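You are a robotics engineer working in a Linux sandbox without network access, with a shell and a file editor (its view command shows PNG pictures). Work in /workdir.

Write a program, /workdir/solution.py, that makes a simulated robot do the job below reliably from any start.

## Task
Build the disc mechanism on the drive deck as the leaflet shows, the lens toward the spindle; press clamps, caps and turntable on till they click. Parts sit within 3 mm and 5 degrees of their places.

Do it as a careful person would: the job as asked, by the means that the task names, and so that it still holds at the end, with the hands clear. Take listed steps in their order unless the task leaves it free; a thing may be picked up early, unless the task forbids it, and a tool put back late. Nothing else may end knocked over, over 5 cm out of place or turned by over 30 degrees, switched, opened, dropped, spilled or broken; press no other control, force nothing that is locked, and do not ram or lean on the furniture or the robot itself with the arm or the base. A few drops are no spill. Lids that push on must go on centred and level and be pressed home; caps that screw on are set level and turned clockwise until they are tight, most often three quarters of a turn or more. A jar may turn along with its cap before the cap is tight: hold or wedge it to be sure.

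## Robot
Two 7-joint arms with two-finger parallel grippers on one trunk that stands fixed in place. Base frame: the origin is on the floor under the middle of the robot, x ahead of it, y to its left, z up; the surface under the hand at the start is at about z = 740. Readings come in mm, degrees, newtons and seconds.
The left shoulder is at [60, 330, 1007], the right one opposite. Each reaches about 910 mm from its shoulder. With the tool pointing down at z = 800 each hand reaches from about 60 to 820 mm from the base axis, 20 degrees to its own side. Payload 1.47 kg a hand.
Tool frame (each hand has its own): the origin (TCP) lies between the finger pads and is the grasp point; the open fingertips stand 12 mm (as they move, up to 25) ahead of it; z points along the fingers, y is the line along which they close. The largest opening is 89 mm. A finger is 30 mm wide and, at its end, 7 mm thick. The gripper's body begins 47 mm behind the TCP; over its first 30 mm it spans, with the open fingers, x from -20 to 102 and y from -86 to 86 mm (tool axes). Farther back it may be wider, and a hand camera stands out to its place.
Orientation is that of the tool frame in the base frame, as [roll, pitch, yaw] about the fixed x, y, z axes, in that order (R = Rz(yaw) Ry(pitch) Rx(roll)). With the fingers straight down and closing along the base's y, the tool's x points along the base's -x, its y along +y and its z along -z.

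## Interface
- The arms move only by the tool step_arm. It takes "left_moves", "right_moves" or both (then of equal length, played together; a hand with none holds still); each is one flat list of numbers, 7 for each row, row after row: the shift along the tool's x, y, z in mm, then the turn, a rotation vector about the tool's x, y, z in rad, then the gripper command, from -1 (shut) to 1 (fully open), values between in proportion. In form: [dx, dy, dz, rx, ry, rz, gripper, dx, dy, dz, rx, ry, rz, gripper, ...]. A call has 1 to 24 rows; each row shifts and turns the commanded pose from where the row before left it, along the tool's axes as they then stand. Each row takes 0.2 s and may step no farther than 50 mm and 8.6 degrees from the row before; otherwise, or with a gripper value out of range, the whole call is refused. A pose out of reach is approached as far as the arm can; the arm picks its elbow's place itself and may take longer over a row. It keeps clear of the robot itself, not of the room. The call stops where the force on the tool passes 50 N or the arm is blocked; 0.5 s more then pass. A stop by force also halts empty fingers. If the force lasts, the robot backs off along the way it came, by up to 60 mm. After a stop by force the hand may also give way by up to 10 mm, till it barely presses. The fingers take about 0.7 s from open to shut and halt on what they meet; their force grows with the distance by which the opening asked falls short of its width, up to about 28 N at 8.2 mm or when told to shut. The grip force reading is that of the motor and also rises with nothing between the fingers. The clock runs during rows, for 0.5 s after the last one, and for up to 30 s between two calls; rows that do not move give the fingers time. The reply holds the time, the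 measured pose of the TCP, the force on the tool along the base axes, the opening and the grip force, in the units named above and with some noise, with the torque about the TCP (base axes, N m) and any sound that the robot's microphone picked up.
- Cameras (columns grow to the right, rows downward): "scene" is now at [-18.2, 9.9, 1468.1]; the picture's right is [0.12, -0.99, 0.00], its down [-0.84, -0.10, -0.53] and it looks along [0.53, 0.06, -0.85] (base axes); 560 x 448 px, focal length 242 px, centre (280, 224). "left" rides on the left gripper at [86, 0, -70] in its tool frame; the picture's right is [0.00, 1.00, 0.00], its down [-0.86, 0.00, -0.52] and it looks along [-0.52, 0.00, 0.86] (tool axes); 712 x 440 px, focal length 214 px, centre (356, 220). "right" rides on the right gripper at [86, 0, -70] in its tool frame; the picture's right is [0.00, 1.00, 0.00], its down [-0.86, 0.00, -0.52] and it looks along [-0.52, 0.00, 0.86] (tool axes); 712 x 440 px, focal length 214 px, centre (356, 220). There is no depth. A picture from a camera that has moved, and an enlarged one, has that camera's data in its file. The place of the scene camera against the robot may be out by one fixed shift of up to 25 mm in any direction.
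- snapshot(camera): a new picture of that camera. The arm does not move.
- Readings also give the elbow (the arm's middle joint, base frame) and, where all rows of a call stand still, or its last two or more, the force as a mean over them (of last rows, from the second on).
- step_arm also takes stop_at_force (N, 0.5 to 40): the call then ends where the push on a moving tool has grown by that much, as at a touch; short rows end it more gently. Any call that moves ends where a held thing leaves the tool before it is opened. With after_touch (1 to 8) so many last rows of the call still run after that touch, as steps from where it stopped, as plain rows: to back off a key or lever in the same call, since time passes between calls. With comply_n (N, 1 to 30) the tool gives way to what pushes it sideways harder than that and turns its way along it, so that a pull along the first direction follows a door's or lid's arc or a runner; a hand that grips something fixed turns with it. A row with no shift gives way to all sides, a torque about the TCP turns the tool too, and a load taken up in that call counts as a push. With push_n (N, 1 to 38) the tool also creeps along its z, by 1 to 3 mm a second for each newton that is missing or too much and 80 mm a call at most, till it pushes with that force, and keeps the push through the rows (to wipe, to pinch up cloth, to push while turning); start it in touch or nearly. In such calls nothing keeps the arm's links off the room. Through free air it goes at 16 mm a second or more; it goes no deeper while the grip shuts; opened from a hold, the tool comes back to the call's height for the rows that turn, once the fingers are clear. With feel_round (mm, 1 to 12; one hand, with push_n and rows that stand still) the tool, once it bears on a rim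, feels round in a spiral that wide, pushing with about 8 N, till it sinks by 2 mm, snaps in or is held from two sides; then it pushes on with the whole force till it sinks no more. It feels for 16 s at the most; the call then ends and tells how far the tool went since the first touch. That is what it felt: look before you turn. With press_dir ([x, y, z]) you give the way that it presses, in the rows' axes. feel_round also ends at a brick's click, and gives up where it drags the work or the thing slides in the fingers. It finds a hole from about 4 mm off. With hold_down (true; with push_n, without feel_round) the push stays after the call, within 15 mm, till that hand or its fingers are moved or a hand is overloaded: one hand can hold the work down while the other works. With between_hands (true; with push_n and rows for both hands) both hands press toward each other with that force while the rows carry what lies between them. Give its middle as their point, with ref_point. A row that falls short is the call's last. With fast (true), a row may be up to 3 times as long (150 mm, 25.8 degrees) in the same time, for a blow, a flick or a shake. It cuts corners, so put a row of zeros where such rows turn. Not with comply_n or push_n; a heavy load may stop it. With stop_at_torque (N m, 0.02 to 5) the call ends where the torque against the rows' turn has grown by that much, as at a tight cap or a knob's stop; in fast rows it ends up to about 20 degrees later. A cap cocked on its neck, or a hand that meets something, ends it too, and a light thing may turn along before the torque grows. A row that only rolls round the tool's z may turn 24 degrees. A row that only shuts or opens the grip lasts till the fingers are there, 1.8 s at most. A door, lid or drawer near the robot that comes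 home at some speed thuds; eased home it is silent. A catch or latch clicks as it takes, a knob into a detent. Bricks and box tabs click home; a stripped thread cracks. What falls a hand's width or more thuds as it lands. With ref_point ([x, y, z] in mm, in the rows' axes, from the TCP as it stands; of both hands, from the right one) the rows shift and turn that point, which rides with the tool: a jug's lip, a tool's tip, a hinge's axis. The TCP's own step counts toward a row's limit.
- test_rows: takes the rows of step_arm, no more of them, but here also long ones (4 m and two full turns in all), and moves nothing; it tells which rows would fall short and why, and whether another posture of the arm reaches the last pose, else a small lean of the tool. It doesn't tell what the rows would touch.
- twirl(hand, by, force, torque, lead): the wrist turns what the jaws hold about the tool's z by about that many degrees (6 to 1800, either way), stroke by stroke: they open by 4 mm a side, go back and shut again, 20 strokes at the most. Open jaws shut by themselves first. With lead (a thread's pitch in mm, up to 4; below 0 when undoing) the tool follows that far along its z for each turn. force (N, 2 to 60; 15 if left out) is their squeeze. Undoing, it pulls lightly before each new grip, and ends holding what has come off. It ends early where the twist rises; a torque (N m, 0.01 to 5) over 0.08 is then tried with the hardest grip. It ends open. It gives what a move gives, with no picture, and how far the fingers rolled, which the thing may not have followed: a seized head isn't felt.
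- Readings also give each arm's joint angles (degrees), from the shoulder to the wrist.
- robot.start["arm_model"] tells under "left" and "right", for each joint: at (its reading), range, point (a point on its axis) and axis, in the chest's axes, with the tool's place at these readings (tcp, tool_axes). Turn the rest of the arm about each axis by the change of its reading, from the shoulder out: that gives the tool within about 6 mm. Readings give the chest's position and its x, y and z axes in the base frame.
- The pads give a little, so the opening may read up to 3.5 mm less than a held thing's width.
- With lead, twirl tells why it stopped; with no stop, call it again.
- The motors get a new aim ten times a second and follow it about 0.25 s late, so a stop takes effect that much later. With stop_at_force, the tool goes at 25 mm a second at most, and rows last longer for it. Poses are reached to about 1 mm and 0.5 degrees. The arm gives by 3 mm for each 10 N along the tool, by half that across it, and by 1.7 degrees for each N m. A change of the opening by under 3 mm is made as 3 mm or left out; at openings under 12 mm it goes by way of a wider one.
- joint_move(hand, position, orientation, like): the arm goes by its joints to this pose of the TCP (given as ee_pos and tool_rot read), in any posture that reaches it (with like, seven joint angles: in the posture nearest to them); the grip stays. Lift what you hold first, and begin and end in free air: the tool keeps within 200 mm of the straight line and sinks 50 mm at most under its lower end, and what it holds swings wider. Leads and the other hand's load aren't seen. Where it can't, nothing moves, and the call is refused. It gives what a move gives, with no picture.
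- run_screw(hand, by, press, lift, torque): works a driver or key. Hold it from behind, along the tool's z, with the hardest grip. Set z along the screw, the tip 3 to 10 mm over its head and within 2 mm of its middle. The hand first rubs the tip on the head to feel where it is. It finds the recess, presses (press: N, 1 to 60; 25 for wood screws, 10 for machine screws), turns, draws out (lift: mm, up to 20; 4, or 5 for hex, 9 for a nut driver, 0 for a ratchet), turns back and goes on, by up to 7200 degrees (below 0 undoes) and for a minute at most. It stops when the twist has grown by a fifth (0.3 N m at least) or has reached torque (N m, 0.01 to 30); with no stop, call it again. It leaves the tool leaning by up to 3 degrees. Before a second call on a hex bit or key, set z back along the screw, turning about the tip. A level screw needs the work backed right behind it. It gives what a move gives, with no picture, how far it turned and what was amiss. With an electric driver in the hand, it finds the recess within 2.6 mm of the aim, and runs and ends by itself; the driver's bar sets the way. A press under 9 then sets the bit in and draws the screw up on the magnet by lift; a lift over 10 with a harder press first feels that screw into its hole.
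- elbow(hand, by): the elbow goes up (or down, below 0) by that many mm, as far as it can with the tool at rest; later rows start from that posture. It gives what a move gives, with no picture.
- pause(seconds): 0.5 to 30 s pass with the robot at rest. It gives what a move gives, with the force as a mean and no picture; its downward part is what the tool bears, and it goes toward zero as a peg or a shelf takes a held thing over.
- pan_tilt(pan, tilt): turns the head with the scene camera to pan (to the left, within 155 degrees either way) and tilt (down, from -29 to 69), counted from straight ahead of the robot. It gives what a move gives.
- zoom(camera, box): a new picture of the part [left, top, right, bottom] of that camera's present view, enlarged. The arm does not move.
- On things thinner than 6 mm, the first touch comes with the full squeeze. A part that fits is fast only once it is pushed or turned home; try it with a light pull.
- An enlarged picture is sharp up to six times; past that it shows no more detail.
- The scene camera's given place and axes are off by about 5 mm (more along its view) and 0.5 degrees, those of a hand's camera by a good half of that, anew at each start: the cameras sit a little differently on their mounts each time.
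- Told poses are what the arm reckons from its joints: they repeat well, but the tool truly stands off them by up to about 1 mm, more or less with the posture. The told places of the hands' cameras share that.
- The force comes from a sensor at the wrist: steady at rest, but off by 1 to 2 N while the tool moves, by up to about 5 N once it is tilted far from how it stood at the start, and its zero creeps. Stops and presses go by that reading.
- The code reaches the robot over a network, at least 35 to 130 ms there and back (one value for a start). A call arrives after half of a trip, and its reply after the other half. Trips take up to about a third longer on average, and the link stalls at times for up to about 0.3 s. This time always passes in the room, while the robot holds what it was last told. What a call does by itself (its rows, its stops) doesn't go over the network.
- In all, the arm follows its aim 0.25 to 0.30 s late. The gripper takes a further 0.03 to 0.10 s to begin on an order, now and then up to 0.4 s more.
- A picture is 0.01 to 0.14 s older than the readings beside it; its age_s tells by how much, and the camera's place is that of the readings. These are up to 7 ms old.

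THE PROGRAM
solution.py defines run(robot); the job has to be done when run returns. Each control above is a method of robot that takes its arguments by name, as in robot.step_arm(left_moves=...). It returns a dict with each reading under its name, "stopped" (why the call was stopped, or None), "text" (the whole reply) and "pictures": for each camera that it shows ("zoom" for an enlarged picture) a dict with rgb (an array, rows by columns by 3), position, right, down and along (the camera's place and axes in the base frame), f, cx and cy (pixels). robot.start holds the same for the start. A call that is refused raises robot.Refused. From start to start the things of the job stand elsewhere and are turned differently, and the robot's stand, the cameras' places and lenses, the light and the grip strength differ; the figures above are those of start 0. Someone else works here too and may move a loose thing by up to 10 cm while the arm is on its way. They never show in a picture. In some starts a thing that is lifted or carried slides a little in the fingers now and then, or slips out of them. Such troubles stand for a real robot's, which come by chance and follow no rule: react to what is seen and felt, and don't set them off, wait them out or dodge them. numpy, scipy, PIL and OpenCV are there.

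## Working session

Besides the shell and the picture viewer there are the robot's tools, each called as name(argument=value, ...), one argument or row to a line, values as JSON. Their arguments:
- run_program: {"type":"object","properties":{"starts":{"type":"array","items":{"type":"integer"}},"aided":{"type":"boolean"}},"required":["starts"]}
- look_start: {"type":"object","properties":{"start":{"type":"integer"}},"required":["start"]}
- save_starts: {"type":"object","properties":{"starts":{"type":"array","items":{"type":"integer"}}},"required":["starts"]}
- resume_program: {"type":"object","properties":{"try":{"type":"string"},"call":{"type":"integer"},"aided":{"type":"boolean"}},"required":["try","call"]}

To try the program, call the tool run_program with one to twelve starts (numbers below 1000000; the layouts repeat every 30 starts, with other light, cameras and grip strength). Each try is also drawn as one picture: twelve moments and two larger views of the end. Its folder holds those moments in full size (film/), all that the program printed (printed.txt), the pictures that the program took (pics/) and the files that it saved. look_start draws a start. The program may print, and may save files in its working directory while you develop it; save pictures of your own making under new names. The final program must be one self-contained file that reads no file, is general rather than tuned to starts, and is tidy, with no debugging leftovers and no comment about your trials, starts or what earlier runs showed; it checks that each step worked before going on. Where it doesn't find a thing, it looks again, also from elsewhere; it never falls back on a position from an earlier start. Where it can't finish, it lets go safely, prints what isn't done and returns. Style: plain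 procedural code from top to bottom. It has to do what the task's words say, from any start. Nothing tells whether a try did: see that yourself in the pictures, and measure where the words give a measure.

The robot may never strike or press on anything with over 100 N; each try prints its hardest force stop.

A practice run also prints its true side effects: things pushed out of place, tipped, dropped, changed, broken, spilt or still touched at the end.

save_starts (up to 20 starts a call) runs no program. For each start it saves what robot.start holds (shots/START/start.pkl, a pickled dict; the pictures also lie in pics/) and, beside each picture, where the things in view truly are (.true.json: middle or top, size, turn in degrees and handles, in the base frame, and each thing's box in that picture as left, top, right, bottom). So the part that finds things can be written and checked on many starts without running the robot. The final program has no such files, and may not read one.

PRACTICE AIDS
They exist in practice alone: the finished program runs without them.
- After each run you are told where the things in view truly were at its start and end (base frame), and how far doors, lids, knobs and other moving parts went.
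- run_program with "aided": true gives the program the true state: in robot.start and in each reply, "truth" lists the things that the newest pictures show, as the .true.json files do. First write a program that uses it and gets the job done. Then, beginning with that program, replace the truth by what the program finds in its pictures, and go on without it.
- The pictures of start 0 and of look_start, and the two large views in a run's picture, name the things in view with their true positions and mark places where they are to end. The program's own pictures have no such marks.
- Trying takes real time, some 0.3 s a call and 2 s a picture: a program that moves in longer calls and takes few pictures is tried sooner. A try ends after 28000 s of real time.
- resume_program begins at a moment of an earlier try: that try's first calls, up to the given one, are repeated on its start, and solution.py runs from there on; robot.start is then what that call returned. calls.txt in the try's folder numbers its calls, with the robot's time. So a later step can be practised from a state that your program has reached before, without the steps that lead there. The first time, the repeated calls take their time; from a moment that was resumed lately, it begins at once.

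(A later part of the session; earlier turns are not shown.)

```bash
cd /workdir && cat src/f_look.py src/g_find.py
```

```text
# ---------------------------------------------------------------- looking

HAND_EYE = pose((86, 0, -70), np.array([[0, 1, 0], [-0.856, 0, -0.517], [-0.517, 0, 0.856]]).T)
PICTURE, FOCAL = np.array([712, 440]), 214


def hand_view(hand, picture):
    arm = cell.arms[hand]
    own = shape(finger_solids(finger_gap(hand) - 1) + HAND_BODY[:2], (), 20)
    view = make_view(picture, arm.mount, [(own, tool_pose(hand))])
    view.hand, view.tool = hand, tool_pose(hand)
    return view


def look(hand, point, reach):
    """An enlarged picture of what lies within reach mm of the point."""
    local = place(inverse(tool_pose(hand) @ HAND_EYE), point)
    depth = max(local[2], 20)
    half = np.clip(reach * FOCAL * np.linalg.norm(local) / depth ** 2, 37, 219) * PICTURE / PICTURE[1]
    centre = np.clip(PICTURE / 2 + FOCAL * local[:2] / depth, half, PICTURE - half)
    corners = [int(round(value)) for value in (*(centre - half), *(centre + half))]
    return hand_view(hand, cell.robot.zoom(camera=hand, box=corners)['pictures']['zoom'])


def hold_still():
    cell.reading = cell.robot.pause(seconds=0.5)


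def from_above(view, point, reach, scale):
    """The view as if the camera looked straight down: a square round the point, with scale pixels a mm."""
    half = int(reach * scale)
    eye = view.camera[:3, 3]
    level = SimpleNamespace(camera=pose(eye, np.diag([1.0, -1, -1])), f=scale * (eye[2] - point[2]), blurred={},
                            centre=half - scale * (point - eye)[:2] * [1, -1], blockers=[], hand=view.hand)
    ticks = np.arange(-half, half + 1) / scale
    ground = point + np.stack(np.meshgrid(ticks, -ticks, [0]), -1)[:, :, 0]
    level.rgb = sample(view, project(view, ground)[0], 0.4 * view.f / np.linalg.norm(point - eye) / scale)
    coarse = ground[::4, ::4]
    seen = in_sight(view, coarse.reshape(-1, 3)).reshape(coarse.shape[:2])
    level.seen = np.kron(ndimage.minimum_filter(seen, 3), np.ones((4, 4)))[:len(ticks), :len(ticks)] > 0
    return level


def charted(view, point, reach, scale=1.0):
    """The view from above, with maps of its edges in twelve directions and of each paint."""
    level = from_above(view, point, reach, scale)
    smooth = cv2.GaussianBlur(level.rgb, (0, 0), 0.5)
    dx, dy = cv2.Sobel(smooth, -1, 1, 0) / 4, cv2.Sobel(smooth, -1, 0, 1) / 4
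    xx, xy, yy = (dx * dx).sum(2), (dx * dy).sum(2), (dy * dy).sum(2)
    across = 0.5 * np.arctan2(2 * xy, xx - yy)
    contrast = (xx + yy) / (smooth.mean(2) + 25) ** 2
    strength = level.seen * contrast / (contrast + 0.15 ** 2)
    for a, b, width in BORDERS:
        ends = project(level, place(cell.mat, [a, b]))[0]
        border = cv2.line(np.zeros_like(across), *ends.round().astype(int).tolist(), 1, int(width * scale))
        strength *= 1 - border * (np.cos(across - np.arctan2(*(ends[1] - ends[0])[::-1])) ** 2 < 0.07)
    level.edges = np.array([cv2.GaussianBlur(strength * (np.sin(across - direction) ** 8 - 0.27) / 0.73, (0, 0), 0.6)
                            for direction in np.radians(range(0, 180, 15), dtype=np.float32)])
    telling = np.array([{'steel': 0.15, 'white': 0.6}.get(paint, 1) for paint in PAINTS], np.float32)
    level.paints = level.seen * paint_maps(level.rgb, cell.arms[view.hand].white) * telling[:, None, None]
    return level


def paint_maps(rgb, white):
    """For each paint, how well the colours match it, from -1 to 1."""
    light = np.log((rgb + 8) / (white + 8)).astype(np.float32)
    tones = (light[..., 0] - light[..., 1], light[..., 1] - light[..., 2], light.max(-1))
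    maps = []
    for ranges in PAINTS.values():
        outside = [np.maximum(low - tone, tone - high) / soft for tone, (low, high), soft in zip(tones, ranges, (0.03, 0.04, 0.1))]
        maps.append(1 - np.clip(np.max(outside, axis=0), 0, 2))
    return np.array(maps)


def painted_points(model, eye):
    """Points evenly all over what the eye sees of the model's paint, and which paint each shows."""
    across = aligning(Z, unit(model.middle - eye))[:3, :2]
    grid = np.mgrid[-1:1:15j, -1:1:15j].reshape(2, -1).T
    rays = model.middle - eye + model.radius * grid @ across.T
    hits = cast(model, eye, rays)
    paints = model.paints[hits.argmin(1)]
    met = np.isfinite(hits.min(1)) & (paints >= 0)
    return eye + rays[met] * hits.min(1)[met, None], paints[met]


def summed(maps, layers, pixels, half):
    """The sum of the maps at the pixels, each in its layer, for every shift of them by up to half."""
    corners = np.round(pixels).astype(int) - half
    inside = ((corners >= 0) & (corners < len(maps[0]) - 2 * half)).all(1)
    windows = np.lib.stride_tricks.sliding_window_view(maps, (2 * half + 1, 2 * half + 1), (1, 2))
    return windows[layers[inside], corners[inside, 1], corners[inside, 0]].sum(0)


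def slide(levels, model, frame, reach):
    """Slide the model over the charted views by up to reach mm. Gives the best score and its pose."""
    scale = np.mean([level.f / project(level, place(frame, model.middle))[1] for level in levels])
    half, score = int(reach * scale), 0
    for level in levels:
        eye = place(inverse(frame), level.camera[:3, 3])
        edges = visible_edges(model, eye)
        pixels = project(level, place(frame, edges[:, :3]))[0]
        along = project(level, place(frame, edges[:, :3] + edges[:, 3:]))[0] - pixels
        directions = np.round(np.degrees(np.arctan2(along[:, 1], along[:, 0])) / 15).astype(int) % 12
        apart = np.unique(pixels // 2.5 @ [1, 4096], return_index=True)[1]
        evidence = summed(level.edges, directions[apart], pixels[apart], half)
        if model is SHAPES['rail']:  # a line that runs on past both ends is something else
            onward = np.diff(project(level, place(frame, [-15 * Z, 15 * Z]))[0], axis=0)
            ends = [(side, apart[side * edges[apart, 2] > 12]) for side in (-1, 1)]
            past = [summed(level.edges, directions[end], pixels[end] + side * onward, half) for side, end in ends]
            evidence -= 2.5 * np.maximum(np.maximum(*past), 0)
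        points, paints = painted_points(model, eye)
        colour = summed(level.paints, paints, project(level, place(frame, points))[0], half)
        score = score + evidence / np.sqrt(len(apart)) + 0.4 * colour / np.sqrt(max(len(paints), 1))
    row, column = np.unravel_index(score.argmax(), score.shape)
    return score.max() / len(levels), shift((column - half) / scale, (half - row) / scale) @ frame


def best_slide(levels, model, frames, reach):
    return max((slide(levels, model, frame, reach) for frame in frames), key=lambda found: found[0])


def best_rectangle(views, test, centre, reach, size, headings, scale):
    """The level rectangle of this size, near the centre, that best marks off what passes the test."""
    evidence = 0
    for view in views:
        level = from_above(view, centre, reach + max(size) / 2, scale)
        ticks = (np.arange(len(level.rgb)) - len(level.rgb) // 2) / scale
        ground = centre + np.stack(np.meshgrid(ticks, -ticks, [0]), -1)[:, :, 0]
        evidence = evidence + (level.seen * test(level.rgb, ground)).astype(np.float32)
    half = int((np.hypot(*size) / 2 + 20) * scale)
    ticks = np.arange(-half, half + 1) / scale
    grid = np.stack(np.meshgrid(ticks, -ticks, [0]), -1)[:, :, 0]
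    found = []
    for degrees in headings:
        outside = (np.abs(place(turn(Z, -degrees), grid)[..., :2]) - np.array(size) / 2).max(2)
        kernel = np.where(outside < 0, 1, np.where(outside < 16, -1, 0)).astype(np.float32)
        score = cv2.filter2D(evidence, -1, kernel, borderType=cv2.BORDER_CONSTANT)
        found.append((score.max(), degrees, ground.reshape(-1, 3)[score.argmax()]))
    _, degrees, position = max(found, key=lambda entry: entry[0])
    return pose(position) @ turn(Z, degrees)


def greyish(rgb, brighter_than):
    return (np.ptp(rgb, axis=-1) < 0.27 * rgb.max(-1)) & (rgb.mean(-1) > brighter_than)


def lying_flat(frame, slack=30.0):
    """What is known of a thing that lies on the table at about this pose."""
    return frame, firmness((slack, slack, 0.02), (0.005, 0.005, 10))


def find_mat(views):
    """Find the mat, and take its grey as each camera's white."""
    frame = best_rectangle(views, lambda rgb, _: 2 * greyish(rgb, 80) - 1, np.array([500, 0, MAT_Z]), 260,
                           (320, 760), range(-30, 31), 0.25)
    top = shape(box(-160, 160, -380, 380, -0.2, 0), (), 8)
    cell.mat, support = fit(views, top, frame, (10, 8, 6, 4, 3, 2, 2), lying_flat(frame))
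    points = place(cell.mat, surface_points(box(-140, 140, -360, 360, 0, 0.1), 10))
    for hand in HANDS:
        colours = np.vstack([sample(v, project(v, points[in_sight(v, points)])[0][None], 1)[0] for v in views if v.hand == hand])
        cell.arms[hand].white = np.median(colours[greyish(colours, 80)], axis=0)
    return support > 0.3


def find_leaflet(views):
    def paper(rgb, ground):
        return (2 * greyish(rgb, 90) - 1) * (place(inverse(cell.mat), ground)[..., 0] > 166)
    foot = best_rectangle(views, paper, place(cell.mat, [220, 50, -3]), 130, (16, 420),
                          heading(cell.mat) + np.arange(-14, 15), 0.5) @ shift(x=-8)
    frame = foot @ turn(Y, LEAFLET_LEAN)
    cell.leaflet = fit(views, LEAFLET, frame, (6, 4, 3, 2), lying_flat(frame, 5))[0]


def find_deck(views):
    """Find the deck roughly; which way round it stands is left to a closer look."""
    def dark(rgb, ground):
        return (2 * (rgb.mean(-1) < 85) - 1) * (np.abs(place(inverse(cell.mat), ground)[..., 0]) < 190)
    frame = best_rectangle(views, dark, cell.mat[:3, 3] + 16 * Z, 260, (216, 136), range(0, 180, 3), 0.35)
    cell.deck = shift(z=-16) @ frame


def viewpoints(hand, point, height, back, but=None):
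    """Reachable poses, from all sides, with the camera this high over the point and this far back from it."""
    poses = [pose(point) @ turn(Z, degrees) @ shift(86 - back, 0, height - 70) @ DOWN for degrees in range(0, 360, 30)]
    return [tool for tool in poses if within_reach(hand, tool, but)]


def deck_in_views(views, frame, reaches=(2, 1.5, 1, 0.7, 0.5, 0.3, 0.2, 0.15)):
    """The deck's pose as these views of one hand show it, and how well they bear it out."""
    covers = [(SHAPES[part.kind], part.frame) for part in cell.parts if part.frame is not None]
    views = [SimpleNamespace(**{**vars(view), 'blockers': view.blockers + covers}) for view in views]
    return fit(views, DECK, frame, reaches, (frame, firmness(4, 0.7)))


def refine_mount(hand):
    """Work out how the camera sits on the hand from all its sightings of the deck."""
    arm = cell.arms[hand]

    def misfit(values):
        mount = nudged(np.eye(4), values[:6])
        errors = [values[:6] / np.r_[[3.0] * 3, [0.006] * 3]]
        for camera, seen in arm.sightings:
            deck = nudged(cell.deck, np.r_[values[6:8], 0, 0, 0, values[8]])
            errors.append(offset(camera @ mount @ seen, deck) / np.r_[[0.4] * 3, [0.002] * 3])
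        return np.concatenate(errors)

    values = least_squares(misfit, np.zeros(9), x_scale=np.r_[1, 1, 1, [0.003] * 3, 1, 1, 0.003], loss='soft_l1').x
    arm.mount = nudged(np.eye(4), values[:6])
    cell.deck = nudged(cell.deck, np.r_[values[6:8], 0, 0, 0, values[8]])


def flat_on_mat(frame):
    return shift(*frame[:2, 3], MAT_Z) @ turn(Z, heading(frame))


def study_deck(hand):
    """Look at the deck from several sides, to place it exactly and to calibrate the hand's camera."""
    arm = cell.arms[hand]
    middle = place(cell.deck, 20 * Z)
    stations = viewpoints(hand, middle, 190, 60)
    stations.sort(key=lambda tool: posture(hand, tool)[6])
    arm.sightings = []
    for index in sorted(set(np.linspace(0, len(stations) - 1, min(4, len(stations))).round().astype(int))):
        if not travel(hand, stations[index]):
            continue
        hold_still()
        level = charted(look(hand, middle, 150), middle, 190, 0.8)
        turns = range(-1, 2) if arm.sightings else [*range(-6, 7), *range(174, 187)]
        guesses = [raised(cell.deck @ turn(Z, degrees), z) for degrees in turns for z in range(-9, 10, 3)]
        rough = best_slide([level], DECK, guesses, 30)[1]
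        views = [look(hand, place(rough, [x, 0, 25]), 75) for x in (-55, 55)]
        frame, support = deck_in_views(views, rough)
        note('deck', hand, support, offset(frame, cell.deck), offset(frame, rough))
        if support > 0.5:
            cell.deck = flat_on_mat(frame)
            arm.sightings.append((views[0].camera @ inverse(arm.mount), inverse(views[0].camera) @ frame))
            refine_mount(hand)
    return len(arm.sightings) >= 2


# ---------------------------------------------------------------- finding the parts

def set_on(model, frame, position, height):
    """The pose, turned as the frame is, with the model's middle over the position and its foot at this height."""
    turned = pose(axes=frame[:3, :3])
    return shift(*(position - place(turned, model.middle))[:2], height - place(turned, model.points)[:, 2].min()) @ turned


def resting_poses(kind, position, reach, lies):
    """The poses in which such a part may lie near the position: flat, or tipped over the mat's edge."""
    model = SHAPES[kind]
    local = place(inverse(cell.mat), position)
    beyond = np.abs(local[:2]) - MAT.high[:2]
    grounds = [(np.eye(4), height) for height, there in ((MAT_Z, beyond.max() < reach), (TABLE_Z, beyond.max() > -reach)) if there]
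    for axis in (0, 1):
        if abs(beyond[axis] - model.radius / 2) < reach + model.radius and kind != 'rail':
            hinge = np.cross(Z, np.sign(local[axis]) * cell.mat[:3, axis])
            grounds += [(turn(hinge, degrees), TABLE_Z) for degrees in (12, 22, 33)]
    poses = []
    for attitude, yaws in lies:
        for degrees in yaws:
            poses += [set_on(model, tip @ turn(Z, degrees) @ attitude, position, height) for tip, height in grounds]
    return poses


def middle_of(kind, frame):
    return place(frame, SHAPES[kind].middle)


def rests(kind, frame, slack):
    """Whether the part could lie in this pose: by itself, or leaning on the mat, a stand or the deck."""
    points = place(frame, SHAPES[kind].points)
    middle = place(inverse(cell.mat), middle_of(kind, frame))
    on_mat = points[:, 2].min() > MAT_Z - 1
    if middle[0] < -205 or on_mat and (np.abs(middle[:2]) > MAT.high[:2] + slack).any():
        return False
    apart = room_for(points, [(STANDS, cell.mat), (DECK, cell.deck)] + [(MAT, cell.mat)] * (not on_mat))
    attitudes = LIES[kind] + (RARELY_LIES[kind] if kind != 'rail' else [])
    return apart > -slack and (apart < slack or any(abs(frame[2, 2] - attitude[2, 2]) < 1e-3 for attitude, _ in attitudes))


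def likeness(views, kind, frame):
    """The share of the part's paint that the views show where the pose puts it."""
    matches = [np.ones(1)]
    for view in views:
        points, paints = painted_points(SHAPES[kind], place(inverse(frame), view.camera[:3, 3]))
        seen = in_sight(view, place(frame, points))
        if seen.any():
            maps = paint_maps(sample(view, project(view, place(frame, points[seen]))[0], 1), cell.arms[view.hand].white)
            matches.append(maps[paints[seen], np.arange(seen.sum())] > 0)
    return np.concatenate(matches).mean()


def candidates(views, kinds, rare):
    """For each kind, the (score, pose, view) of the places on the table that look most like it."""
    found = {kind: [] for kind in kinds}
    for x in range(-168, 200, 64):
        for y in range(-440, 510, 64):
            centre = place(cell.mat, [x, y, 0])
            square = place(cell.mat, [x, y, 0] + surface_points(box(-60, 60, -60, 60, 0, 20), 20))
            view = max(views, key=lambda v: in_sight(v, square).mean() - 0.002 * np.linalg.norm(v.camera[:3, 3] - centre))
            level = charted(view, centre, 110)
            shown = ndimage.uniform_filter(level.paints[:, 55:-55, 55:-55], (1, 4, 4)).max((1, 2)) > 0.5
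            for kind in kinds:
                model = SHAPES[kind]
                if level.seen.any() and (kind not in MARK or shown[list(PAINTS).index(MARK[kind])]):
                    lies = LIES[kind] + RARELY_LIES[kind] * rare
                    slid = [slide([level], model, frame, 38) for frame in resting_poses(kind, centre, 32, lies)]
                    found[kind] += [(score, frame, view) for score, frame in slid if rests(kind, frame, 3.5)]
    for kind, entries in found.items():
        found[kind] = []
        for entry in sorted(entries, key=lambda entry: -entry[0]):
            if len(found[kind]) < 6 and all(np.linalg.norm(middle_of(kind, entry[1]) - middle_of(kind, kept[1])) > 18 for kept in found[kind]):
                found[kind].append(entry)
    return found


def locate(views, kind, position, reach):
    """The best pose of such a part, lying within reach of the position, and its score."""
    model = SHAPES[kind]
    levels = [charted(view, position, 2 * model.radius + reach + 5, 1.2) for view in views]
    found = []
    for lies, doubt in ((LIES, 0), (RARELY_LIES, 0.1 if kind == 'rail' else 1)):
        slid = sorted((slide(levels, model, frame, reach) for frame in resting_poses(kind, position, reach, lies[kind])),
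                      key=lambda entry: -entry[0])
        found += [(score - doubt - 2 * (not rests(kind, frame, 2.5)), score, frame) for score, frame in slid[:40]]
    return max(found, key=lambda entry: entry[0])[1:]


def hiding(view, items):
    """The view with more things that hide what lies behind them."""
    return SimpleNamespace(**{**vars(view), 'blockers': view.blockers + list(items)})


def spot_taken(kind, frame, but):
    """Whether a part in this pose would lie in something else that is known."""
    model = SHAPES[kind]
    core = place(frame, model.middle + 0.6 * (model.points - model.middle))
    return room_for(np.vstack([core, middle_of(kind, frame)]), things(but)) < 0


def identify(views, rare):
    """Forget the parts that the views show to be gone, and give those without a pose the best places found."""
    views = [hiding(view, [(DECK_BLOCK, cell.deck), (LEAFLET, cell.leaflet)]) for view in views]
    for part in cell.parts:
        if part.seat is None and part.frame is not None:
            showing = [view for view in views if in_sight(view, place(part.frame, SHAPES[part.kind].points)).all()]
            if showing and all(locate([view], part.kind, middle_of(part.kind, part.frame), 10)[0] < LEAST_SCORE[part.kind] for view in showing):
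                part.frame = None
    missing = [part for part in cell.parts if part.frame is None]
    for kind, entries in candidates(views, [kind for kind in LEAST_SCORE if any(part.kind == kind for part in missing)], rare).items():
        located = [locate([view], kind, middle_of(kind, frame), 7) for _, frame, view in entries if not spot_taken(kind, frame, None)]
        for score, frame in sorted(located, key=lambda found: -found[0]):
            free = [part for part in missing if part.kind == kind and part.frame is None]
            note('candidate', kind, score, frame, spot_taken(kind, frame, None))
            if free and score > LEAST_SCORE[kind] and not spot_taken(kind, frame, None):
                free[0].frame = frame


def sweep(hand):
    """Pictures of this hand's side of the table, strip by strip."""
    views = []
    set_opening(hand, FULL_GAP)
    for y in np.arange(-375, 430, 133)[::SIDE[hand]]:
        tool = cell.mat @ shift(-10, y, 0) @ turn(Z, -90 * SIDE[hand]) @ shift(50, 0, 220) @ DOWN
        if SIDE[hand] * place(cell.mat, y * Y)[1] > 0 and travel(hand, tool):
            hold_still()
            views += [look(hand, place(cell.mat, [x, y, 0]), 105) for x in (-100, 85)]
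            keep('tile', views[-2:])
    return views


def levelled(kind, frame):
    """The pose with a slight tilt taken out, as the part lies flat."""
    for attitude, _ in LIES[kind] + [UPRIGHT] * (kind != 'rail'):
        if kind in ('clamp', 'pickup') or abs(attitude[2, 2]) > 0.9:
            axis, wanted = frame[:3, :3] @ attitude[2, :3], Z
        else:
            axis, wanted = frame[:3, 2], frame[:3, 2] * [1, 1, 0]
        if angle(axis, wanted) < 3.5:
            middle = pose(middle_of(kind, frame))
            return middle @ aligning(axis, wanted) @ inverse(middle) @ frame
    return frame


def stereo_views(hand, point, reach, facing):
    """Two close pictures of a place, taken side by side with the tool turned about as in facing."""
    for height in (150, 190, 240):
        for degrees in sorted(range(-150, 181, 30), key=abs):
            middle = shift(*point[:2], MAT_Z) @ turn(Z, heading(facing) + 180 + degrees) @ shift(60, 0, height - 70) @ DOWN
            pair = [middle @ shift(y=y) for y in (-50, 50)]
            pair.sort(key=lambda tool: np.linalg.norm(tool[:3, 3] - cell.arms[hand].aim[:3, 3]))
            fingers = finger_points(cell.arms[hand].opening)
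            if all(room_for(place(tool, fingers), things()) > 8 and within_reach(hand, tool) for tool in (*pair, middle)):
                if not travel(hand, pair[0]):
                    continue
                hold_still()
                first = look(hand, point, reach)
                move(hand, pair[1])
                hold_still()
                return [first, look(hand, point, reach)]
    return []


def examine(hand, part, facing):
    """Look closely at where the part should lie and take its exact pose. Tells whether it is there."""
    model, position = SHAPES[part.kind], middle_of(part.kind, part.frame)
    views = stereo_views(hand, position, model.radius + 22, facing)
    if not views:
        return False
    score, rough = locate(views, part.kind, position, 16)
    frame, support = fit(views, model, rough, known=(rough, firmness(2, 5)))
    note('examine', part.kind, score, support, likeness(views, part.kind, frame), frame, offset(frame, rough))
    keep('examine', views, kind=part.kind, frame=frame, position=position)
    if score < LEAST_SCORE[part.kind] or spot_taken(part.kind, frame, part):
        return False
    part.frame = levelled(part.kind, frame)
    return True


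def search_for(hand, part, near):
    """Look for a part that is not where it was: round that place first, then all over the table."""
    part.frame = None
    views = []
    if near is not None:
        set_opening(hand, FULL_GAP)
        stations = viewpoints(hand, np.r_[near[:2], MAT_Z], 290, 0)
        if stations and travel(hand, min(stations, key=lambda tool: angle(tool[:3, 0], cell.arms[hand].aim[:3, 0]))):
            hold_still()
            views = [look(hand, near + side * cell.arms[hand].aim[:3, 0], 100) for side in (-60, 60)]
    for rare in (False, True) * bool(views):
        if part.frame is None:
            identify(views, rare)
    keep('search', views)
    for side in (hand, other(hand)):
        views = sweep(side) if part.frame is None else []
        for rare in (False, True) * bool(views):
            if part.frame is None:
                identify(views, rare)
    note('searched', part.kind, part.frame)
```

```bash
cd /workdir && cat src/h_plan.py src/i_handle.py src/z_run.py src/devtail.py build.py resume.py
```

```text
# ---------------------------------------------------------------- choosing grips

def finger_room(tool, gaps, but):
    """The room that the fingers have at these openings, at the pose and on the way in to it."""
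    points = np.vstack([finger_points(gap) for gap in gaps])
    points = place(tool, np.vstack([points, *[finger_points(max(gaps))[::2] - back * Z for back in (14, 30)]]))
    return room_for(points, things(but), 6), over_ground(points)


def strain(hand, tool, but):
    """How awkward the pose is for the arm; inf where it has no room or cannot reach."""
    if not within_reach(hand, tool, but) or not within_reach(hand, raised(tool @ shift(z=-25), 30), but):
        return np.inf
    joints = posture(hand, tool)
    return abs(joints[6]) / 150 + abs(joints[4]) / 40 + max(0, 55 - joints[3]) / 8


def upright_grips(kind):
    """The grips from above, each with the tool's pose in the part's frame."""
    upright = turn(Y, -90) if kind == 'rail' else np.eye(4)
    return [SimpleNamespace(tool=upright @ turn(Z, degrees) @ shift(aside, 0, height + tip_ahead(width)) @ DOWN,
                            width=width, cost=abs(aside) / 3 + 2 * rank)
            for rank, (width, height, yaws) in enumerate(HOLDS[kind]) for degrees in yaws
            for aside in ((0, -6, 6, -11, 11, -20, 20, -30, 30, -40, 40) if kind == 'rail' else (0, -8, 8))]


def righting_grips(kind, frame):
    """Grips across a part that lies on its side or head, such that tilting the tool stands it up."""
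    model = SHAPES[kind]
    if kind == 'rail':
        crossings = [(side * frame[:3, 2], 75, 0) for side in (-1, 1)]
    elif kind in ('clamp', 'pickup'):
        crossings = [(side * frame[:3, axis], 2 * model.high[axis], 2 if kind == 'clamp' else 7.7)
                     for axis in ((1,) if kind == 'clamp' else (0, 1)) for side in (-1, 1)]
    else:
        widest = max(model.cones, key=lambda cone: cone[2] + cone[4])
        across = frame[:3, 0] if abs(frame[2, 2]) > 0.99 else unit(np.cross(frame[:3, 2], Z))
        crossings = [(turn(frame[:3, 2], degrees)[:3, :3] @ across, 2 * widest[2], (widest[3] + widest[5]) / 2)
                     for degrees in range(0, 360, 30 if abs(frame[2, 2]) > 0.99 else 180)]
    grips = []
    for across, width, height in crossings:
        forward = unit(np.cross(across, -Z))
        for pitch in (0, -15, -30) if abs(across[2]) < 0.5 else ():
            for aside in (11.5, 8, 0, -8):
                tool = pose(place(frame, height * Z), np.column_stack([forward, across, np.cross(forward, across)]))
                tool = tool @ turn(Y, pitch) @ shift(aside, 0, -tip_ahead(width))
                spare = over_ground(place(tool, finger_points(width))) - (0.3 if kind == 'rail' else 1.2)
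                if spare > (1 if kind == 'rail' else 2):
                    grip = SimpleNamespace(tool=inverse(frame) @ tool @ shift(z=min(spare, 7)), width=width)
                    _, tilt, drop = setting_down(kind, inverse(grip.tool), width)
                    grip.cost = tilt / 5 + 1.5 * drop + (abs(aside) / 8 if kind != 'clamp' else 0)
                    grips.append(grip)
    return grips


def setting_down(kind, held, width):
    """How to set down a part that is held in this pose, as nearly upright as the hand can tilt.

    Gives the tool's pose over a spot at the origin, the tilt that is left, and how far the part drops.
    """
    up = held[:3, 2]
    pitch = 0 if kind == 'rail' else np.clip((np.degrees(np.arctan2(up[0], -up[2])) + 150) % 360 - 150, -30, 60)
    tool = DOWN @ turn(Y, pitch)
    lowest_finger = place(tool, finger_points(width))[:, 2].min()
    lowest_part = place(tool @ held, SHAPES[kind].points)[:, 2].min()
    tool = shift(*-middle_of(kind, tool @ held)[:2], -min(lowest_finger, lowest_part)) @ tool
    return tool, 0 if kind == 'rail' else angle((tool @ held)[:3, 2], Z), max(0, lowest_part - lowest_finger)


def seat_poses(kind, seat):
    """All the poses in which the part is home, in the base frame."""
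    yaws = {'pickup': [0], 'rail': [0, 180], 'clamp': [0, 180]}.get(kind, ALL_ROUND)
    return [cell.deck @ pose(seat[:3, 3]) @ turn(Z, degrees) @ pose(axes=seat[:3, :3]) for degrees in yaws]


def release_gap(width):
    return max(width + 5, 12.5)


def best_seating(hand, part, seat, grip, memo):
    """The cost of setting the part in with this grip, and the part's pose for that."""
    found = []
    for home in seat_poses(part.kind, seat):
        tool = home @ grip.tool
        key = (hand, *tool[:3].round(2).ravel())
        if key not in memo:
            room = finger_room(tool, (grip.width, release_gap(grip.width)), part)[0]
            memo[key] = 6 / room + strain(hand, tool, part) if room > 0.4 else np.inf
        found.append((memo[key], home))
    return min(found, key=lambda entry: entry[0])


def best_taking(hand, part, grip):
    """The cost of taking the part with this grip, and the opening to come down with."""
    tool, found = part.frame @ grip.tool, []
    for spare in (12, 8, 5):
        opening = min(max(grip.width + spare, 12.5), FULL_GAP)
        room, height = finger_room(tool, (grip.width, opening), part)
        if room > 0.8 and height > (-0.9 if part.kind == 'rail' else 0.3):
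            found.append((8 / room + 16 / spare, opening))
    if not found:
        return np.inf, None
    return min(found)[0] + strain(hand, tool, part), min(found)[1]


def choose_grip(part, seat):
    """The best way to take the part: straight to its seat, or else to set it down better first."""
    upright = upright_grips(part.kind) if (part.frame @ upright_grips(part.kind)[0].tool)[2, 2] < -0.7 else []
    memo, best = {}, SimpleNamespace(cost=np.inf)
    for direct, grips in ((True, upright), (False, upright + righting_grips(part.kind, part.frame))):
        for hand in HANDS:
            for grip in grips:
                cost = grip.cost + cell.arms[hand].parked + 3 * part.failed.count(hand)
                seating, home = best_seating(hand, part, seat, grip, memo) if direct else (0, None)
                if cost + seating + 2.5 < best.cost:
                    taking, opening = best_taking(hand, part, grip)
                    if cost + seating + taking < best.cost:
                        best = SimpleNamespace(cost=cost + seating + taking, hand=hand, tool=grip.tool, width=grip.width,
                                               opening=opening, home=home)
        if best.cost < np.inf:
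            return best
    return None


def free_spots(hand, part, seat):
    """Poses of the tool that set the held part down on a free place of the mat, the best first."""
    arm = cell.arms[hand]
    over_spot = setting_down(part.kind, arm.grip, arm.width)[0]
    grips = [grip for grip in upright_grips(part.kind) if grip.cost == 0]
    memo = {}
    hands = [h for h in HANDS if any(best_seating(h, part, seat, grip, memo)[0] < np.inf for grip in grips)]
    spots = place(cell.mat, np.mgrid[-130:131:20, -350:351:20, 0:1].reshape(3, -1).T)
    room = np.min([distances(model, frame, spots + 5 * Z) for model, frame in things(part)], axis=0)
    costs = np.linalg.norm(spots - arm.aim[:3, 3], axis=1) - 10 * np.minimum(room, 60)
    for index in np.argsort(costs):
        if room[index] > SHAPES[part.kind].radius + 8:
            options = []
            for degrees in range(0, 360, 30):
                tool = pose(spots[index]) @ turn(Z, degrees) @ over_spot
                if finger_room(tool, (arm.width, min(arm.width + 12, FULL_GAP)), part)[0] > 5:
                    options.append((strain(hand, tool, part), tool))
            for cost, tool in sorted(options, key=lambda option: option[0])[:3]:
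                if cost < 3.5:
                    standing = SimpleNamespace(kind=part.kind, frame=landed(part.kind, tool @ arm.grip))
                    if any(strain(h, standing.frame @ grip.tool, part) < 4 for h in hands for grip in grips[::5] + grips[1:2]):
                        yield tool


def landed(kind, frame):
    """Where a part that is let go in this pose should come to stand."""
    upright = frame if kind == 'rail' else aligning(frame[:3, 2], Z) @ frame
    return set_on(SHAPES[kind], upright, middle_of(kind, frame), MAT_Z)


# ---------------------------------------------------------------- handling the parts

def still_held(hand):
    arm = cell.arms[hand]
    return max(arm.width - 4.5, 0.7) < finger_gap(hand) < arm.width + 3


def let_go(hand, gap, back=30):
    """Open the fingers and draw them back."""
    arm = cell.arms[hand]
    set_opening(hand, gap)
    arm.holds = None
    move(hand, arm.aim @ shift(z=-back), 10)


def take(part, plan):
    """Come down on the part, grip it and lift it. Tells whether it is in the fingers."""
    hand, arm, model = plan.hand, cell.arms[plan.hand], SHAPES[part.kind]
    set_opening(hand, plan.opening)
    if not travel(hand, part.frame @ plan.tool @ shift(z=-30)):
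        return False
    hold_still()
    view = look(hand, middle_of(part.kind, part.frame), model.radius + 8)
    frame, support = fit([view], model, part.frame, (1.4, 1, 0.7, 0.5, 0.3), (part.frame, firmness((1.5, 1.5, 0.05), 0.3)))
    note('last look', support, offset(frame, part.frame))
    keep('last', [view], kind=part.kind, frame=frame)
    if support < 0.3:
        return False
    part.frame = pose(frame[:3, 3], part.frame[:3, :3])
    goal = part.frame @ plan.tool
    settle(hand, goal @ shift(z=-20))
    move(hand, arm.aim @ shift(z=20), 5, stop_at_force=5)
    short = place(inverse(tool_pose(hand)), goal[:3, 3])[2]
    note('down', offset(tool_pose(hand), goal), cell.reading[hand + '_force'])
    if short > 1.8:
        move(hand, arm.aim @ shift(z=-30))
        return False
    set_opening(hand, 0)
    arm.holds, arm.width, arm.grip = part, plan.width, inverse(plan.tool)
    note('gripped', finger_gap(hand), cell.reading[hand + '_finger_force'], cell.reading[hand + '_force'])
    if still_held(hand) and move(hand, raised(arm.aim, 20), 7) and still_held(hand):
        return True
    let_go(hand, plan.opening)
    return False


def set_down(hand, part, seat):
    """Stand the held part on a free place of the mat."""
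    arm = cell.arms[hand]
    for _, tool in zip(range(5), free_spots(hand, part, seat)):
        note('set down', tool, posture(hand, tool))
        arrived = travel(hand, raised(tool, 12))
        if not still_held(hand):
            break
        if arrived:
            move(hand, raised(tool, -3), 3, stop_at_force=3)
            note('touch', offset(tool_pose(hand), tool), cell.reading[hand + '_force'])
            move(hand, raised(arm.aim, 0.7))
            break
    part.frame = landed(part.kind, tool_pose(hand) @ arm.grip)
    set_opening(hand, max(arm.width + 12, 16))
    arm.holds = None
    move(hand, raised(arm.aim, 35), 10)


def sight_in_hand(hand, part, home):
    """Measure the held part and the deck in one camera. Gives the part's seat as that camera has it."""
    arm, model = cell.arms[hand], SHAPES[part.kind]
    hold_still()
    tool = tool_pose(hand)
    guess = tool @ arm.grip
    close = look(hand, middle_of(part.kind, guess), model.radius + 6)
    frame, support = fit([close], model, guess, known=(guess, firmness((2, 0.5, 1), (0.5, 3, 0.5), tool[:3, :3])))
    part.frame, arm.grip = frame, inverse(tool) @ frame
    views = [look(hand, home[:3, 3], 45), look(hand, place(cell.deck, 20 * Z), 125)]
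    deck, deck_support = deck_in_views(views, cell.deck)
    note('in hand', support, offset(inverse(tool) @ frame, inverse(tool) @ guess), 'deck', deck_support, offset(deck, cell.deck))
    keep('hover', [close] + views, kind=part.kind, frame=frame, deck=deck)
    return deck @ inverse(cell.deck) @ home


def set_in(hand, part, home, entry):
    """Carry the held part over its seat, line it up, lower it and press it home if it clicks."""
    arm = cell.arms[hand]
    if not travel(hand, raised(home, entry + 8) @ inverse(arm.grip)) or not still_held(hand):
        return False
    seen = sight_in_hand(hand, part, home)
    goal = seen @ inverse(arm.grip)
    settle(hand, raised(goal, entry + 2.5))
    cell.clicked = False
    move(hand, raised(arm.aim, -entry - 5.5), 3, stop_at_force=12)
    note('lowered', offset(tool_pose(hand), goal), cell.reading[hand + '_force'])
    if part.kind in CLICKS:
        play(hand, [arm.aim] * 8, push_n=25)
        note('pressed', offset(tool_pose(hand), goal), cell.reading[hand + '_force'], cell.clicked)
    let_go(hand, release_gap(arm.width))
    part.frame = home
    hold_still()
    keep('placed', [look(hand, home[:3, 3], 35)], kind=part.kind, frame=seen)
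    return True


def assemble(kind, seat, entry):
    part = next(part for part in cell.parts if part.kind == kind and part.seat is None)
    for _ in range(7):
        plan = choose_grip(part, seat)
        if not examine(plan.hand, part, part.frame @ plan.tool):
            search_for(plan.hand, part, part.frame[:3, 3])
            continue
        plan = choose_grip(part, seat)
        note('plan', plan.hand, plan.cost, plan.opening, plan.home is not None, part.frame @ plan.tool)
        if not take(part, plan):
            continue
        if plan.home is None:
            set_down(plan.hand, part, seat)
        elif set_in(plan.hand, part, plan.home, entry):
            part.seat = seat
            return True
    return False


def begin(robot):
    cell.robot, cell.reading, cell.clicked = robot, robot.start, False
    cell.mat = cell.deck = cell.leaflet = None
    cell.arms, cell.parts = {}, [SimpleNamespace(kind=kind, frame=None, seat=None, failed=[]) for kind, _, _ in STEPS]
    chest = pose(robot.start['chest position'], np.array(robot.start['chest axes']).T)
    for hand in HANDS:
        model = robot.start['arm_model'][hand]
        cell.arms[hand] = SimpleNamespace(
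            chest=chest, joints=np.radians(model['at']), points=np.array(model['point']), axes=unit(np.array(model['axis'])),
            tool=pose(model['tcp'], np.array(model['tool_axes']).T), aim=tool_pose(hand), opening=FULL_GAP,
            mount=np.eye(4), sightings=[], white=np.ones(3), holds=None, grip=None, parked=False)


def get_bearings():
    views = [hand_view(hand, cell.robot.start['pictures'][hand]) for hand in HANDS]
    find_mat(views)
    for hand in HANDS[::-1]:
        ok = swing_clear(hand, READY)
        note(hand, ok)
    hold_still()
    views += [hand_view(hand, cell.robot.snapshot(camera=hand)['pictures'][hand]) for hand in HANDS]
    keep('overview', views)
    find_mat(views)
    find_leaflet(views)
    find_deck(views)


def survey():
    views = []
    for hand in HANDS:
        study_deck(hand)
        views += sweep(hand)
    identify(views, False)


def build(steps):
    for kind, seat, entry in steps:
        keep('step', [], index=len(STEPS) - len(steps))
        done = assemble(kind, seat, entry)
        note('STEP', kind, done)
        if not done:
            return


def run(robot):
    begin(robot)
    get_bearings()
    survey()
    build(STEPS)


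import pickle as _pk, time as _tm, copy as _cp, os as _os
_T0 = _tm.time(); _N = [0]
def _fmt(a):
    if isinstance(a, (float, np.floating)): return '%.2f' % a
    if isinstance(a, np.ndarray) and a.shape == (4, 4): return 'pose(%s z%s h%.1f)' % (_fmt(a[:3, 3]), _fmt(a[:3, 2]), heading(a))
    if isinstance(a, np.ndarray) and a.shape == (6,): return '[%s | %s]' % (' '.join('%.2f' % v for v in a[:3]), ' '.join('%.2f' % v for v in np.degrees(a[3:])))
    if isinstance(a, (np.ndarray, list, tuple)): return '[' + ' '.join(_fmt(v) for v in a) + ']'
    return str(a)
def note(*args):
    with open('log.txt', 'a') as f: f.write('%.0f/c%d/k%d ' % (_tm.time() - _T0, _CALLS[0], _N[0]) + ' '.join(_fmt(a) for a in args) + '\n')
def keep(tag, views, **extra):
    vs = [SimpleNamespace(**{**vars(v), 'blurred': {}, 'rgb': cv2.imencode('.jpg', v.rgb, [cv2.IMWRITE_JPEG_QUALITY, 96, cv2.IMWRITE_JPEG_SAMPLING_FACTOR, cv2.IMWRITE_JPEG_SAMPLING_FACTOR_444])[1]}) for v in views]
    state = {k: v for k, v in vars(cell).items() if k not in ('robot', 'reading')}
    state['reading'] = {k: v for k, v in cell.reading.items() if k != 'pictures'}
    _N[0] += 1
    _os.makedirs('keep', exist_ok=True)
    _pk.dump(dict(tag=tag, views=vs, state=state, call=_CALLS[0], **extra), open('keep/%03d_%s.pkl' % (_N[0], tag), 'wb'))
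class _Spy:
    """logs every call that stops or says something unusual"""
    def __init__(self, robot): self._r = robot; self.start = robot.start; self.Refused = robot.Refused
    def __getattr__(self, name):
        f = getattr(self._r, name)
        def call(**k):
            _CALLS[0] += 1
            try: r = f(**k)
            except self._r.Refused as e:
                note('  !refused', name, str(e)[:300]); raise
            if name not in ('zoom', 'snapshot'):
                extra = [l for l in r['text'].splitlines() if l.strip() and not l.startswith(('clock', 'left_', 'right_', 'chest', 'head pan', 'stops so far', 'stopped')) and 'joints allow' not in l]
                if r.get('stopped') or extra: note('  !call %d' % _CALLS[0], name, str(r.get('stopped')).split('; the commanded')[0].replace('the force on the tool changed by as much as was asked', 'touch'), ' / '.join(extra)[:400])
            if r.get('truth'): _TRUTH[:] = r['truth']
            return r
        return call
_CALLS = [0]; _TRUTH = []
_begin = begin
def begin(robot): _begin(_Spy(robot))
"""build.py [dev|final]: concatenate src into solution.py. note()/keep() lines are dev-only."""
import glob,sys,re
mode=sys.argv[1] if len(sys.argv)>1 else 'dev'
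s=''.join(open(f).read() for f in sorted(glob.glob('/workdir/src/[a-z]_*.py')))
if mode=='dev':
    s+=open('/workdir/src/devtail.py').read()
    for extra in sys.argv[2:]: s+='\n'+open(extra).read()
else:
    s=''.join(l for l in s.splitlines(True) if not re.match(r'\s*(note|keep)\(',l))
open('/workdir/solution.py','w').write(s)
compile(s,'solution.py','exec')
"""resume.py RUN START STEPINDEX [extra.py]: build a solution that continues from the kept state before that step"""
import sys,subprocess
from devutil import *
n,s,i=map(int,sys.argv[1:4])
for f in keeps(n,s,'step'):
    d=pickle.load(open(f,'rb'))
    if sum(p.seat is not None for p in d['state']['parts'])==i: break
else: raise SystemExit('no such step')
open('x_resume.py','w').write(f'''
def restore_state(robot):
    begin(robot); d=_pk.load(open({f!r},'rb')); d['state'].pop('reading')
    for h in HANDS: d['state']['arms'][h]=SimpleNamespace(**{{**vars(cell.arms[h]),**vars(d['state']['arms'][h])}})
    d['state']['parts']=[SimpleNamespace(**{{**vars(a),**vars(b)}}) for a,b in zip(cell.parts,d['state']['parts'])]
    vars(cell).update(d['state']); _CALLS[0]=d.get('call',0)
def run(robot):
    restore_state(robot); build(STEPS[{i}:])
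''')
subprocess.run(['python3','build.py','dev','x_resume.py']+sys.argv[4:]); print('try',os.path.basename(rdir(n,s)),'call',d.get('call'))
```

```bash
cd /workdir && cat devutil.py truth.py && cut -c1-220 runs/014_start0/log.txt | grep -v candidate | tail -30 && tail -5 runs/014_start0/calls.txt | cut -c1-200 && ls runs/014_start0 runs/014_start0/keep
```

```text
import json,glob,cv2,numpy as np,pickle,sys,os,time,types
def loadpic(f):
    d=json.load(open(f[:-4]+'.json'))
    d={k:(np.array(v) if isinstance(v,list) else v) for k,v in d.items()}
    d['rgb']=cv2.imread(f)[...,::-1].copy(); return d
def source():
    return ''.join(open(f).read() for f in sorted(glob.glob('/workdir/src/[a-z]_*.py')))
def load(g):
    for f in sorted(glob.glob('/workdir/src/[a-z]_*.py')): exec(compile(open(f).read(),f,'exec'),g)
load(globals())
def overlay(view,items,gain=1.0,reach=None,crop=None,size=None):
    im=np.clip(view.rgb.astype('f4')*gain,0,255).astype('u1').copy(); allp=[]
    for model,frame in items:
        e=edges_in_view(view,model,frame)
        if len(e)<1: continue
        px,_=project(view,place(frame,e[:,:3])); allp.append(px)
        q=match_edges(view,e,frame,reach)[3] if reach else np.ones(len(e))
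        for p,w in zip(px,q): cv2.circle(im,(int(round(p[0]*16)),int(round(p[1]*16))),14,(255,0,255) if w<.4 else (0,255,0),-1,cv2.LINE_AA,4)
    if crop and allp:
        p=np.vstack(allp); c=(p.min(0)+p.max(0))/2; h=(p.max(0)-p.min(0)).max()/2*crop+4
        s=size/(2*h); im=cv2.warpAffine(im,np.array([[s,0,size/2-s*c[0]],[0,s,size/2-s*c[1]]]),(size,size),flags=cv2.INTER_AREA if s<1 else cv2.INTER_CUBIC)
    elif crop: im=cv2.resize(im,(size,size))
    return im
def sheet(ims,cols,out='v/a.png',labels=None):
    H=max(i.shape[0] for i in ims); W=max(i.shape[1] for i in ims)
    ims=[np.pad(i,((0,H-i.shape[0]),(0,W-i.shape[1]),(0,0))) for i in ims]
    if labels:
        for i,l in zip(ims,labels): cv2.putText(i,str(l),(3,13),0,.42,(0,0,0),3); cv2.putText(i,str(l),(3,13),0,.42,(255,255,0),1)
    while len(ims)%cols: ims.append(np.zeros_like(ims[0]))
    cv2.imwrite('/workdir/'+out,np.vstack([np.hstack(ims[i:i+cols]) for i in range(0,len(ims),cols)])[...,::-1])
def edge_report(model,pairs,reaches=(1.,.6,.4,.25,.2),minq=.35):
    """per-edge offsets from (view, frame) pairs"""
    for e in edge_list(model.solids,model.marks,model.spacing):
        if len(e)<2: continue
        rnd=abs(e[0,3:]@e[-1,3:])<.9999
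        c=e[:,:3].mean(0)
        if rnd: B=np.stack([np.tile(X,(len(e),1)),np.tile(Y,(len(e),1)),np.tile(Z,(len(e),1)),unit(e[:,:3]-c)],2)
        else: B=np.tile(np.eye(3)[None],(len(e),1,1))
        vis=[]
        for v,f in pairs:
            eye=place(inverse(f),v.camera[:3,3])
            vis.append((cast(model,eye,e[:,:3]-eye).min(1)>1)&in_sight(v,place(f,e[:,:3])))
        x=np.zeros(B.shape[2]); Q=[]
        for r in reaches:
            N=np.eye(len(x))*.3; b=-x*.02; Q=[]
            for (v,f),m in zip(pairs,vis):
                if m.sum()<2: continue
                e2=e[m].copy(); e2[:,:3]+=B[m]@x
                P,n,d,q=match_edges(v,e2,f,r); J=np.einsum('ni,nij->nj',n@f[:3,:3],B[m])
                N+=J.T@(J*q[:,None]); b+=J.T@(q*d); Q.append(q)
            x+=np.linalg.solve(N,b)
        if Q and np.concatenate(Q).mean()>minq and len(np.concatenate(Q))>6:
            if rnd: r=np.linalg.norm(e[0,:3]-c); print('circ',np.r_[c,r].round(1),'->',(np.r_[c,r]+x).round(2),'q%.2f'%np.concatenate(Q).mean())
            else: print('line','xyz'[np.abs(e[0,3:]).argmax()],c.round(1),'->',(c+x).round(2),'q%.2f'%np.concatenate(Q).mean())
def alledges(m,eye): return np.vstack([m.edges,outline(m,eye)])
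def param_fit(build,P,groups,reaches=(1.,.8,.6,.5,.4,.3,.25,.2,.15,.15),fixed=(),soft=1.0):
    """groups: list of dict(views, frame, known). P: dict of params"""
    names=[k for k in P if k not in fixed]; P=dict(P); n=len(names)
    for r in reaches:
        M=build(SimpleNamespace(**P)); Ms=[build(SimpleNamespace(**{**P,k:P[k]+1e-5})) for k in names]
        N=np.eye(n+6*len(groups)); N[:n,:n]*=soft/r**2; b=np.zeros(len(N)); Q=[]
        for gi,g in enumerate(groups):
            f=g['frame']; sl=slice(n+6*gi,n+6*gi+6); N[sl,sl]=firmness(4*r,20*r)+g['known'][1]; b[sl]=g['known'][1]@offset(g['known'][0],f)
            for v in g['views']:
                eye=place(inverse(f),v.camera[:3,3]); e=alledges(M,eye)
                m=(cast(M,eye,e[:,:3]-eye).min(1)>1)&in_sight(v,place(f,e[:,:3]))&(np.abs((unit(e[:,:3]-eye)*e[:,3:]).sum(1))<.96)
                if m.sum()<4: continue
                pts,nr,d,q=match_edges(v,e[m],f,r); nl=nr@f[:3,:3]
                J=np.zeros((m.sum(),len(N)))
                for j,M2 in enumerate(Ms):
                    e2=alledges(M2,eye)
                    if e2.shape==e.shape:
                        dd=(e2[m,:3]-e[m,:3])/1e-5; dd[np.abs(dd).max(1)>50]=0; J[:,j]=(dd*nl).sum(1)
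                J[:,sl]=np.c_[nr,np.cross(pts-f[:3,3],nr)]
                w=q/(.25+r)**2; N+=J.T@(J*w[:,None]); b+=J.T@(w*d); Q.append(q)
        x=np.linalg.solve(N,b)
        for j,k in enumerate(names): P[k]+=x[j]
        for gi,g in enumerate(groups): g['frame']=nudged(g['frame'],x[n+6*gi:n+6*gi+6])
    print(' '.join(f'{k}={P[k]:.2f}' for k in P),'| q %.2f'%np.concatenate(Q).mean())
    return P,build(SimpleNamespace(**P))
def note(*a): pass
def keep(*a,**k): pass
def restore(f):
    d=pickle.load(open(f,'rb'))
    for v in d['views']: v.rgb=cv2.imdecode(v.rgb,1)
    vars(cell).update(d['state']); return d
def rundir(n): return glob.glob('/workdir/runs/%03d_*'%n)[0]
def kept(n,i): return restore(glob.glob(rundir(n)+'/keep/%03d_*'%i)[0])
def rdir(n,s=None): return glob.glob('/workdir/runs/%03d_start%s'%(n,'*' if s is None else s))[0]
def keeps(n,s=None,tag='*'): return sorted(glob.glob(rdir(n,s)+'/keep/*_%s.pkl'%tag))
def K(n,s,i): return restore(glob.glob(rdir(n,s)+'/keep/%03d_*'%i)[0])
def ray(v,px,frame=np.eye(4)):
    c=inverse(frame)@v.camera; return c[:3,3],unit(c[:3,:3]@np.r_[(np.array(px)-v.centre)/v.f,1])
def tri(rays):
    A=sum(np.eye(3)-np.outer(d,d) for o,d in rays); b=sum((np.eye(3)-np.outer(d,d))@o for o,d in rays); p=np.linalg.solve(A,b)
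    return p.round(1),[round(np.linalg.norm(np.cross(p-o,d)),1) for o,d in rays]
KIND={'silver spindle motor':'spindle motor','gold gear motor':'gear motor','large cream gear':'cream gear','white gear':'white gear','orange gear':'orange gear','small blue gear':'blue gear','steel guide rail':'rail','laser pickup':'pickup','red gear cap':'cap','green rail clamp':'clamp','black turntable':'turntable'}
from truth import things as true_things
TILES={2:11,**{s:12 for s in (7,8,10,11,13,15,16,17,18)}}
def tiles(s,n=None):
    vs=[]
    for f in keeps(n or TILES[s],s,'tile'): vs+=restore(f)['views']
    return vs
import json,glob,numpy as np
def things(s):
    out=[]
    for c in ['right','left','scene']:
        for t in json.load(open(f'/workdir/shots/{s}/pics/000_{c}.true.json'))['things']:
            if not any(o['name']==t['name'] and o['centre']==t['centre'] for o in out): out.append(t)
    return out
if __name__=='__main__':
    import sys
    for s in range(int(sys.argv[1]),int(sys.argv[2])):
        T=things(s)
        d=[t for t in T if t['name']=='drive deck'][0]
        print(s,len(T),'deck',d['centre'],d['yaw'],d['size'], '| odd:',[(t['name'],t['tilt'],t['foot_top_z']) for t in T if t['tilt']>1 or (t['foot_top_z'][0] not in (748,740))])
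133/c8/k1 examine spindle motor 5.05 0.71 0.87 pose([331.59 -167.79 748.10] z[0.01 -0.01 1.00] h0.0) [-0.38 0.12 0.10 | 0.41 0.31 0.00]
137/c8/k2 plan right 6.67 36 True pose([331.66 -167.88 780.29] z[-0.00 0.00 -1.00] h30.0)
145/c12/k2 last look 0.06 [0.28 -0.02 -0.00 | 0.01 0.01 -0.00]
159/c18/k3 examine spindle motor 0.40 0.07 0.90 pose([319.29 -166.83 747.01] z[-0.04 0.00 1.00] h0.0) [-0.69 0.22 -0.99 | -0.22 -2.07 -0.00]
172/c23/k5 searched spindle motor pose([381.62 -190.90 748.00] z[0.00 0.00 1.00] h0.0)
190/c29/k5 examine spindle motor 5.00 0.74 0.67 pose([382.59 -191.19 748.20] z[0.01 0.00 1.00] h0.0) [0.13 -0.29 0.20 | -0.11 0.36 0.00]
195/c29/k6 plan right 6.71 36 True pose([382.67 -191.17 780.40] z[-0.00 -0.00 -1.00] h30.0)
200/c33/k6 last look 0.89 [-0.23 0.56 -0.01 | 0.06 -0.06 0.00]
204/c38/k7 down [-0.34 -0.29 0.21 | -0.17 -0.10 -0.20] [0.00 -0.40 -0.10]
207/c39/k7 gripped 23.70 27.90 [0.10 -0.60 -0.10]
217/c47/k7 in hand 0.78 [-0.50 -0.40 1.19 | 0.11 -0.55 0.00] deck 0.75 [-0.16 -0.18 -0.40 | -0.09 0.12 -0.02]
223/c52/k8 lowered [0.11 0.22 -0.47 | -0.01 0.03 0.06] [-2.10 -1.90 5.90]
228/c56/k9 STEP spindle motor True
234/c62/k10 examine rail 5.00 0.52 1.00 pose([460.23 -163.76 748.71] z[0.88 0.47 0.03] h27.3) [-0.26 -0.62 -1.19 | 0.74 -1.45 0.81]
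201 303.3 s pause
202 303.4 s zoom
203 304.6 s step_arm
204 305.7 s pause
205 305.8 s zoom
runs/014_start0:
calls.txt
film
film.png
keep
log.txt
pics
printed.txt
solution.py

runs/014_start0/keep:
001_step.pkl
002_examine.pkl
003_last.pkl
004_examine.pkl
005_search.pkl
006_examine.pkl
007_last.pkl
008_hover.pkl
009_placed.pkl
010_step.pkl
011_examine.pkl
```

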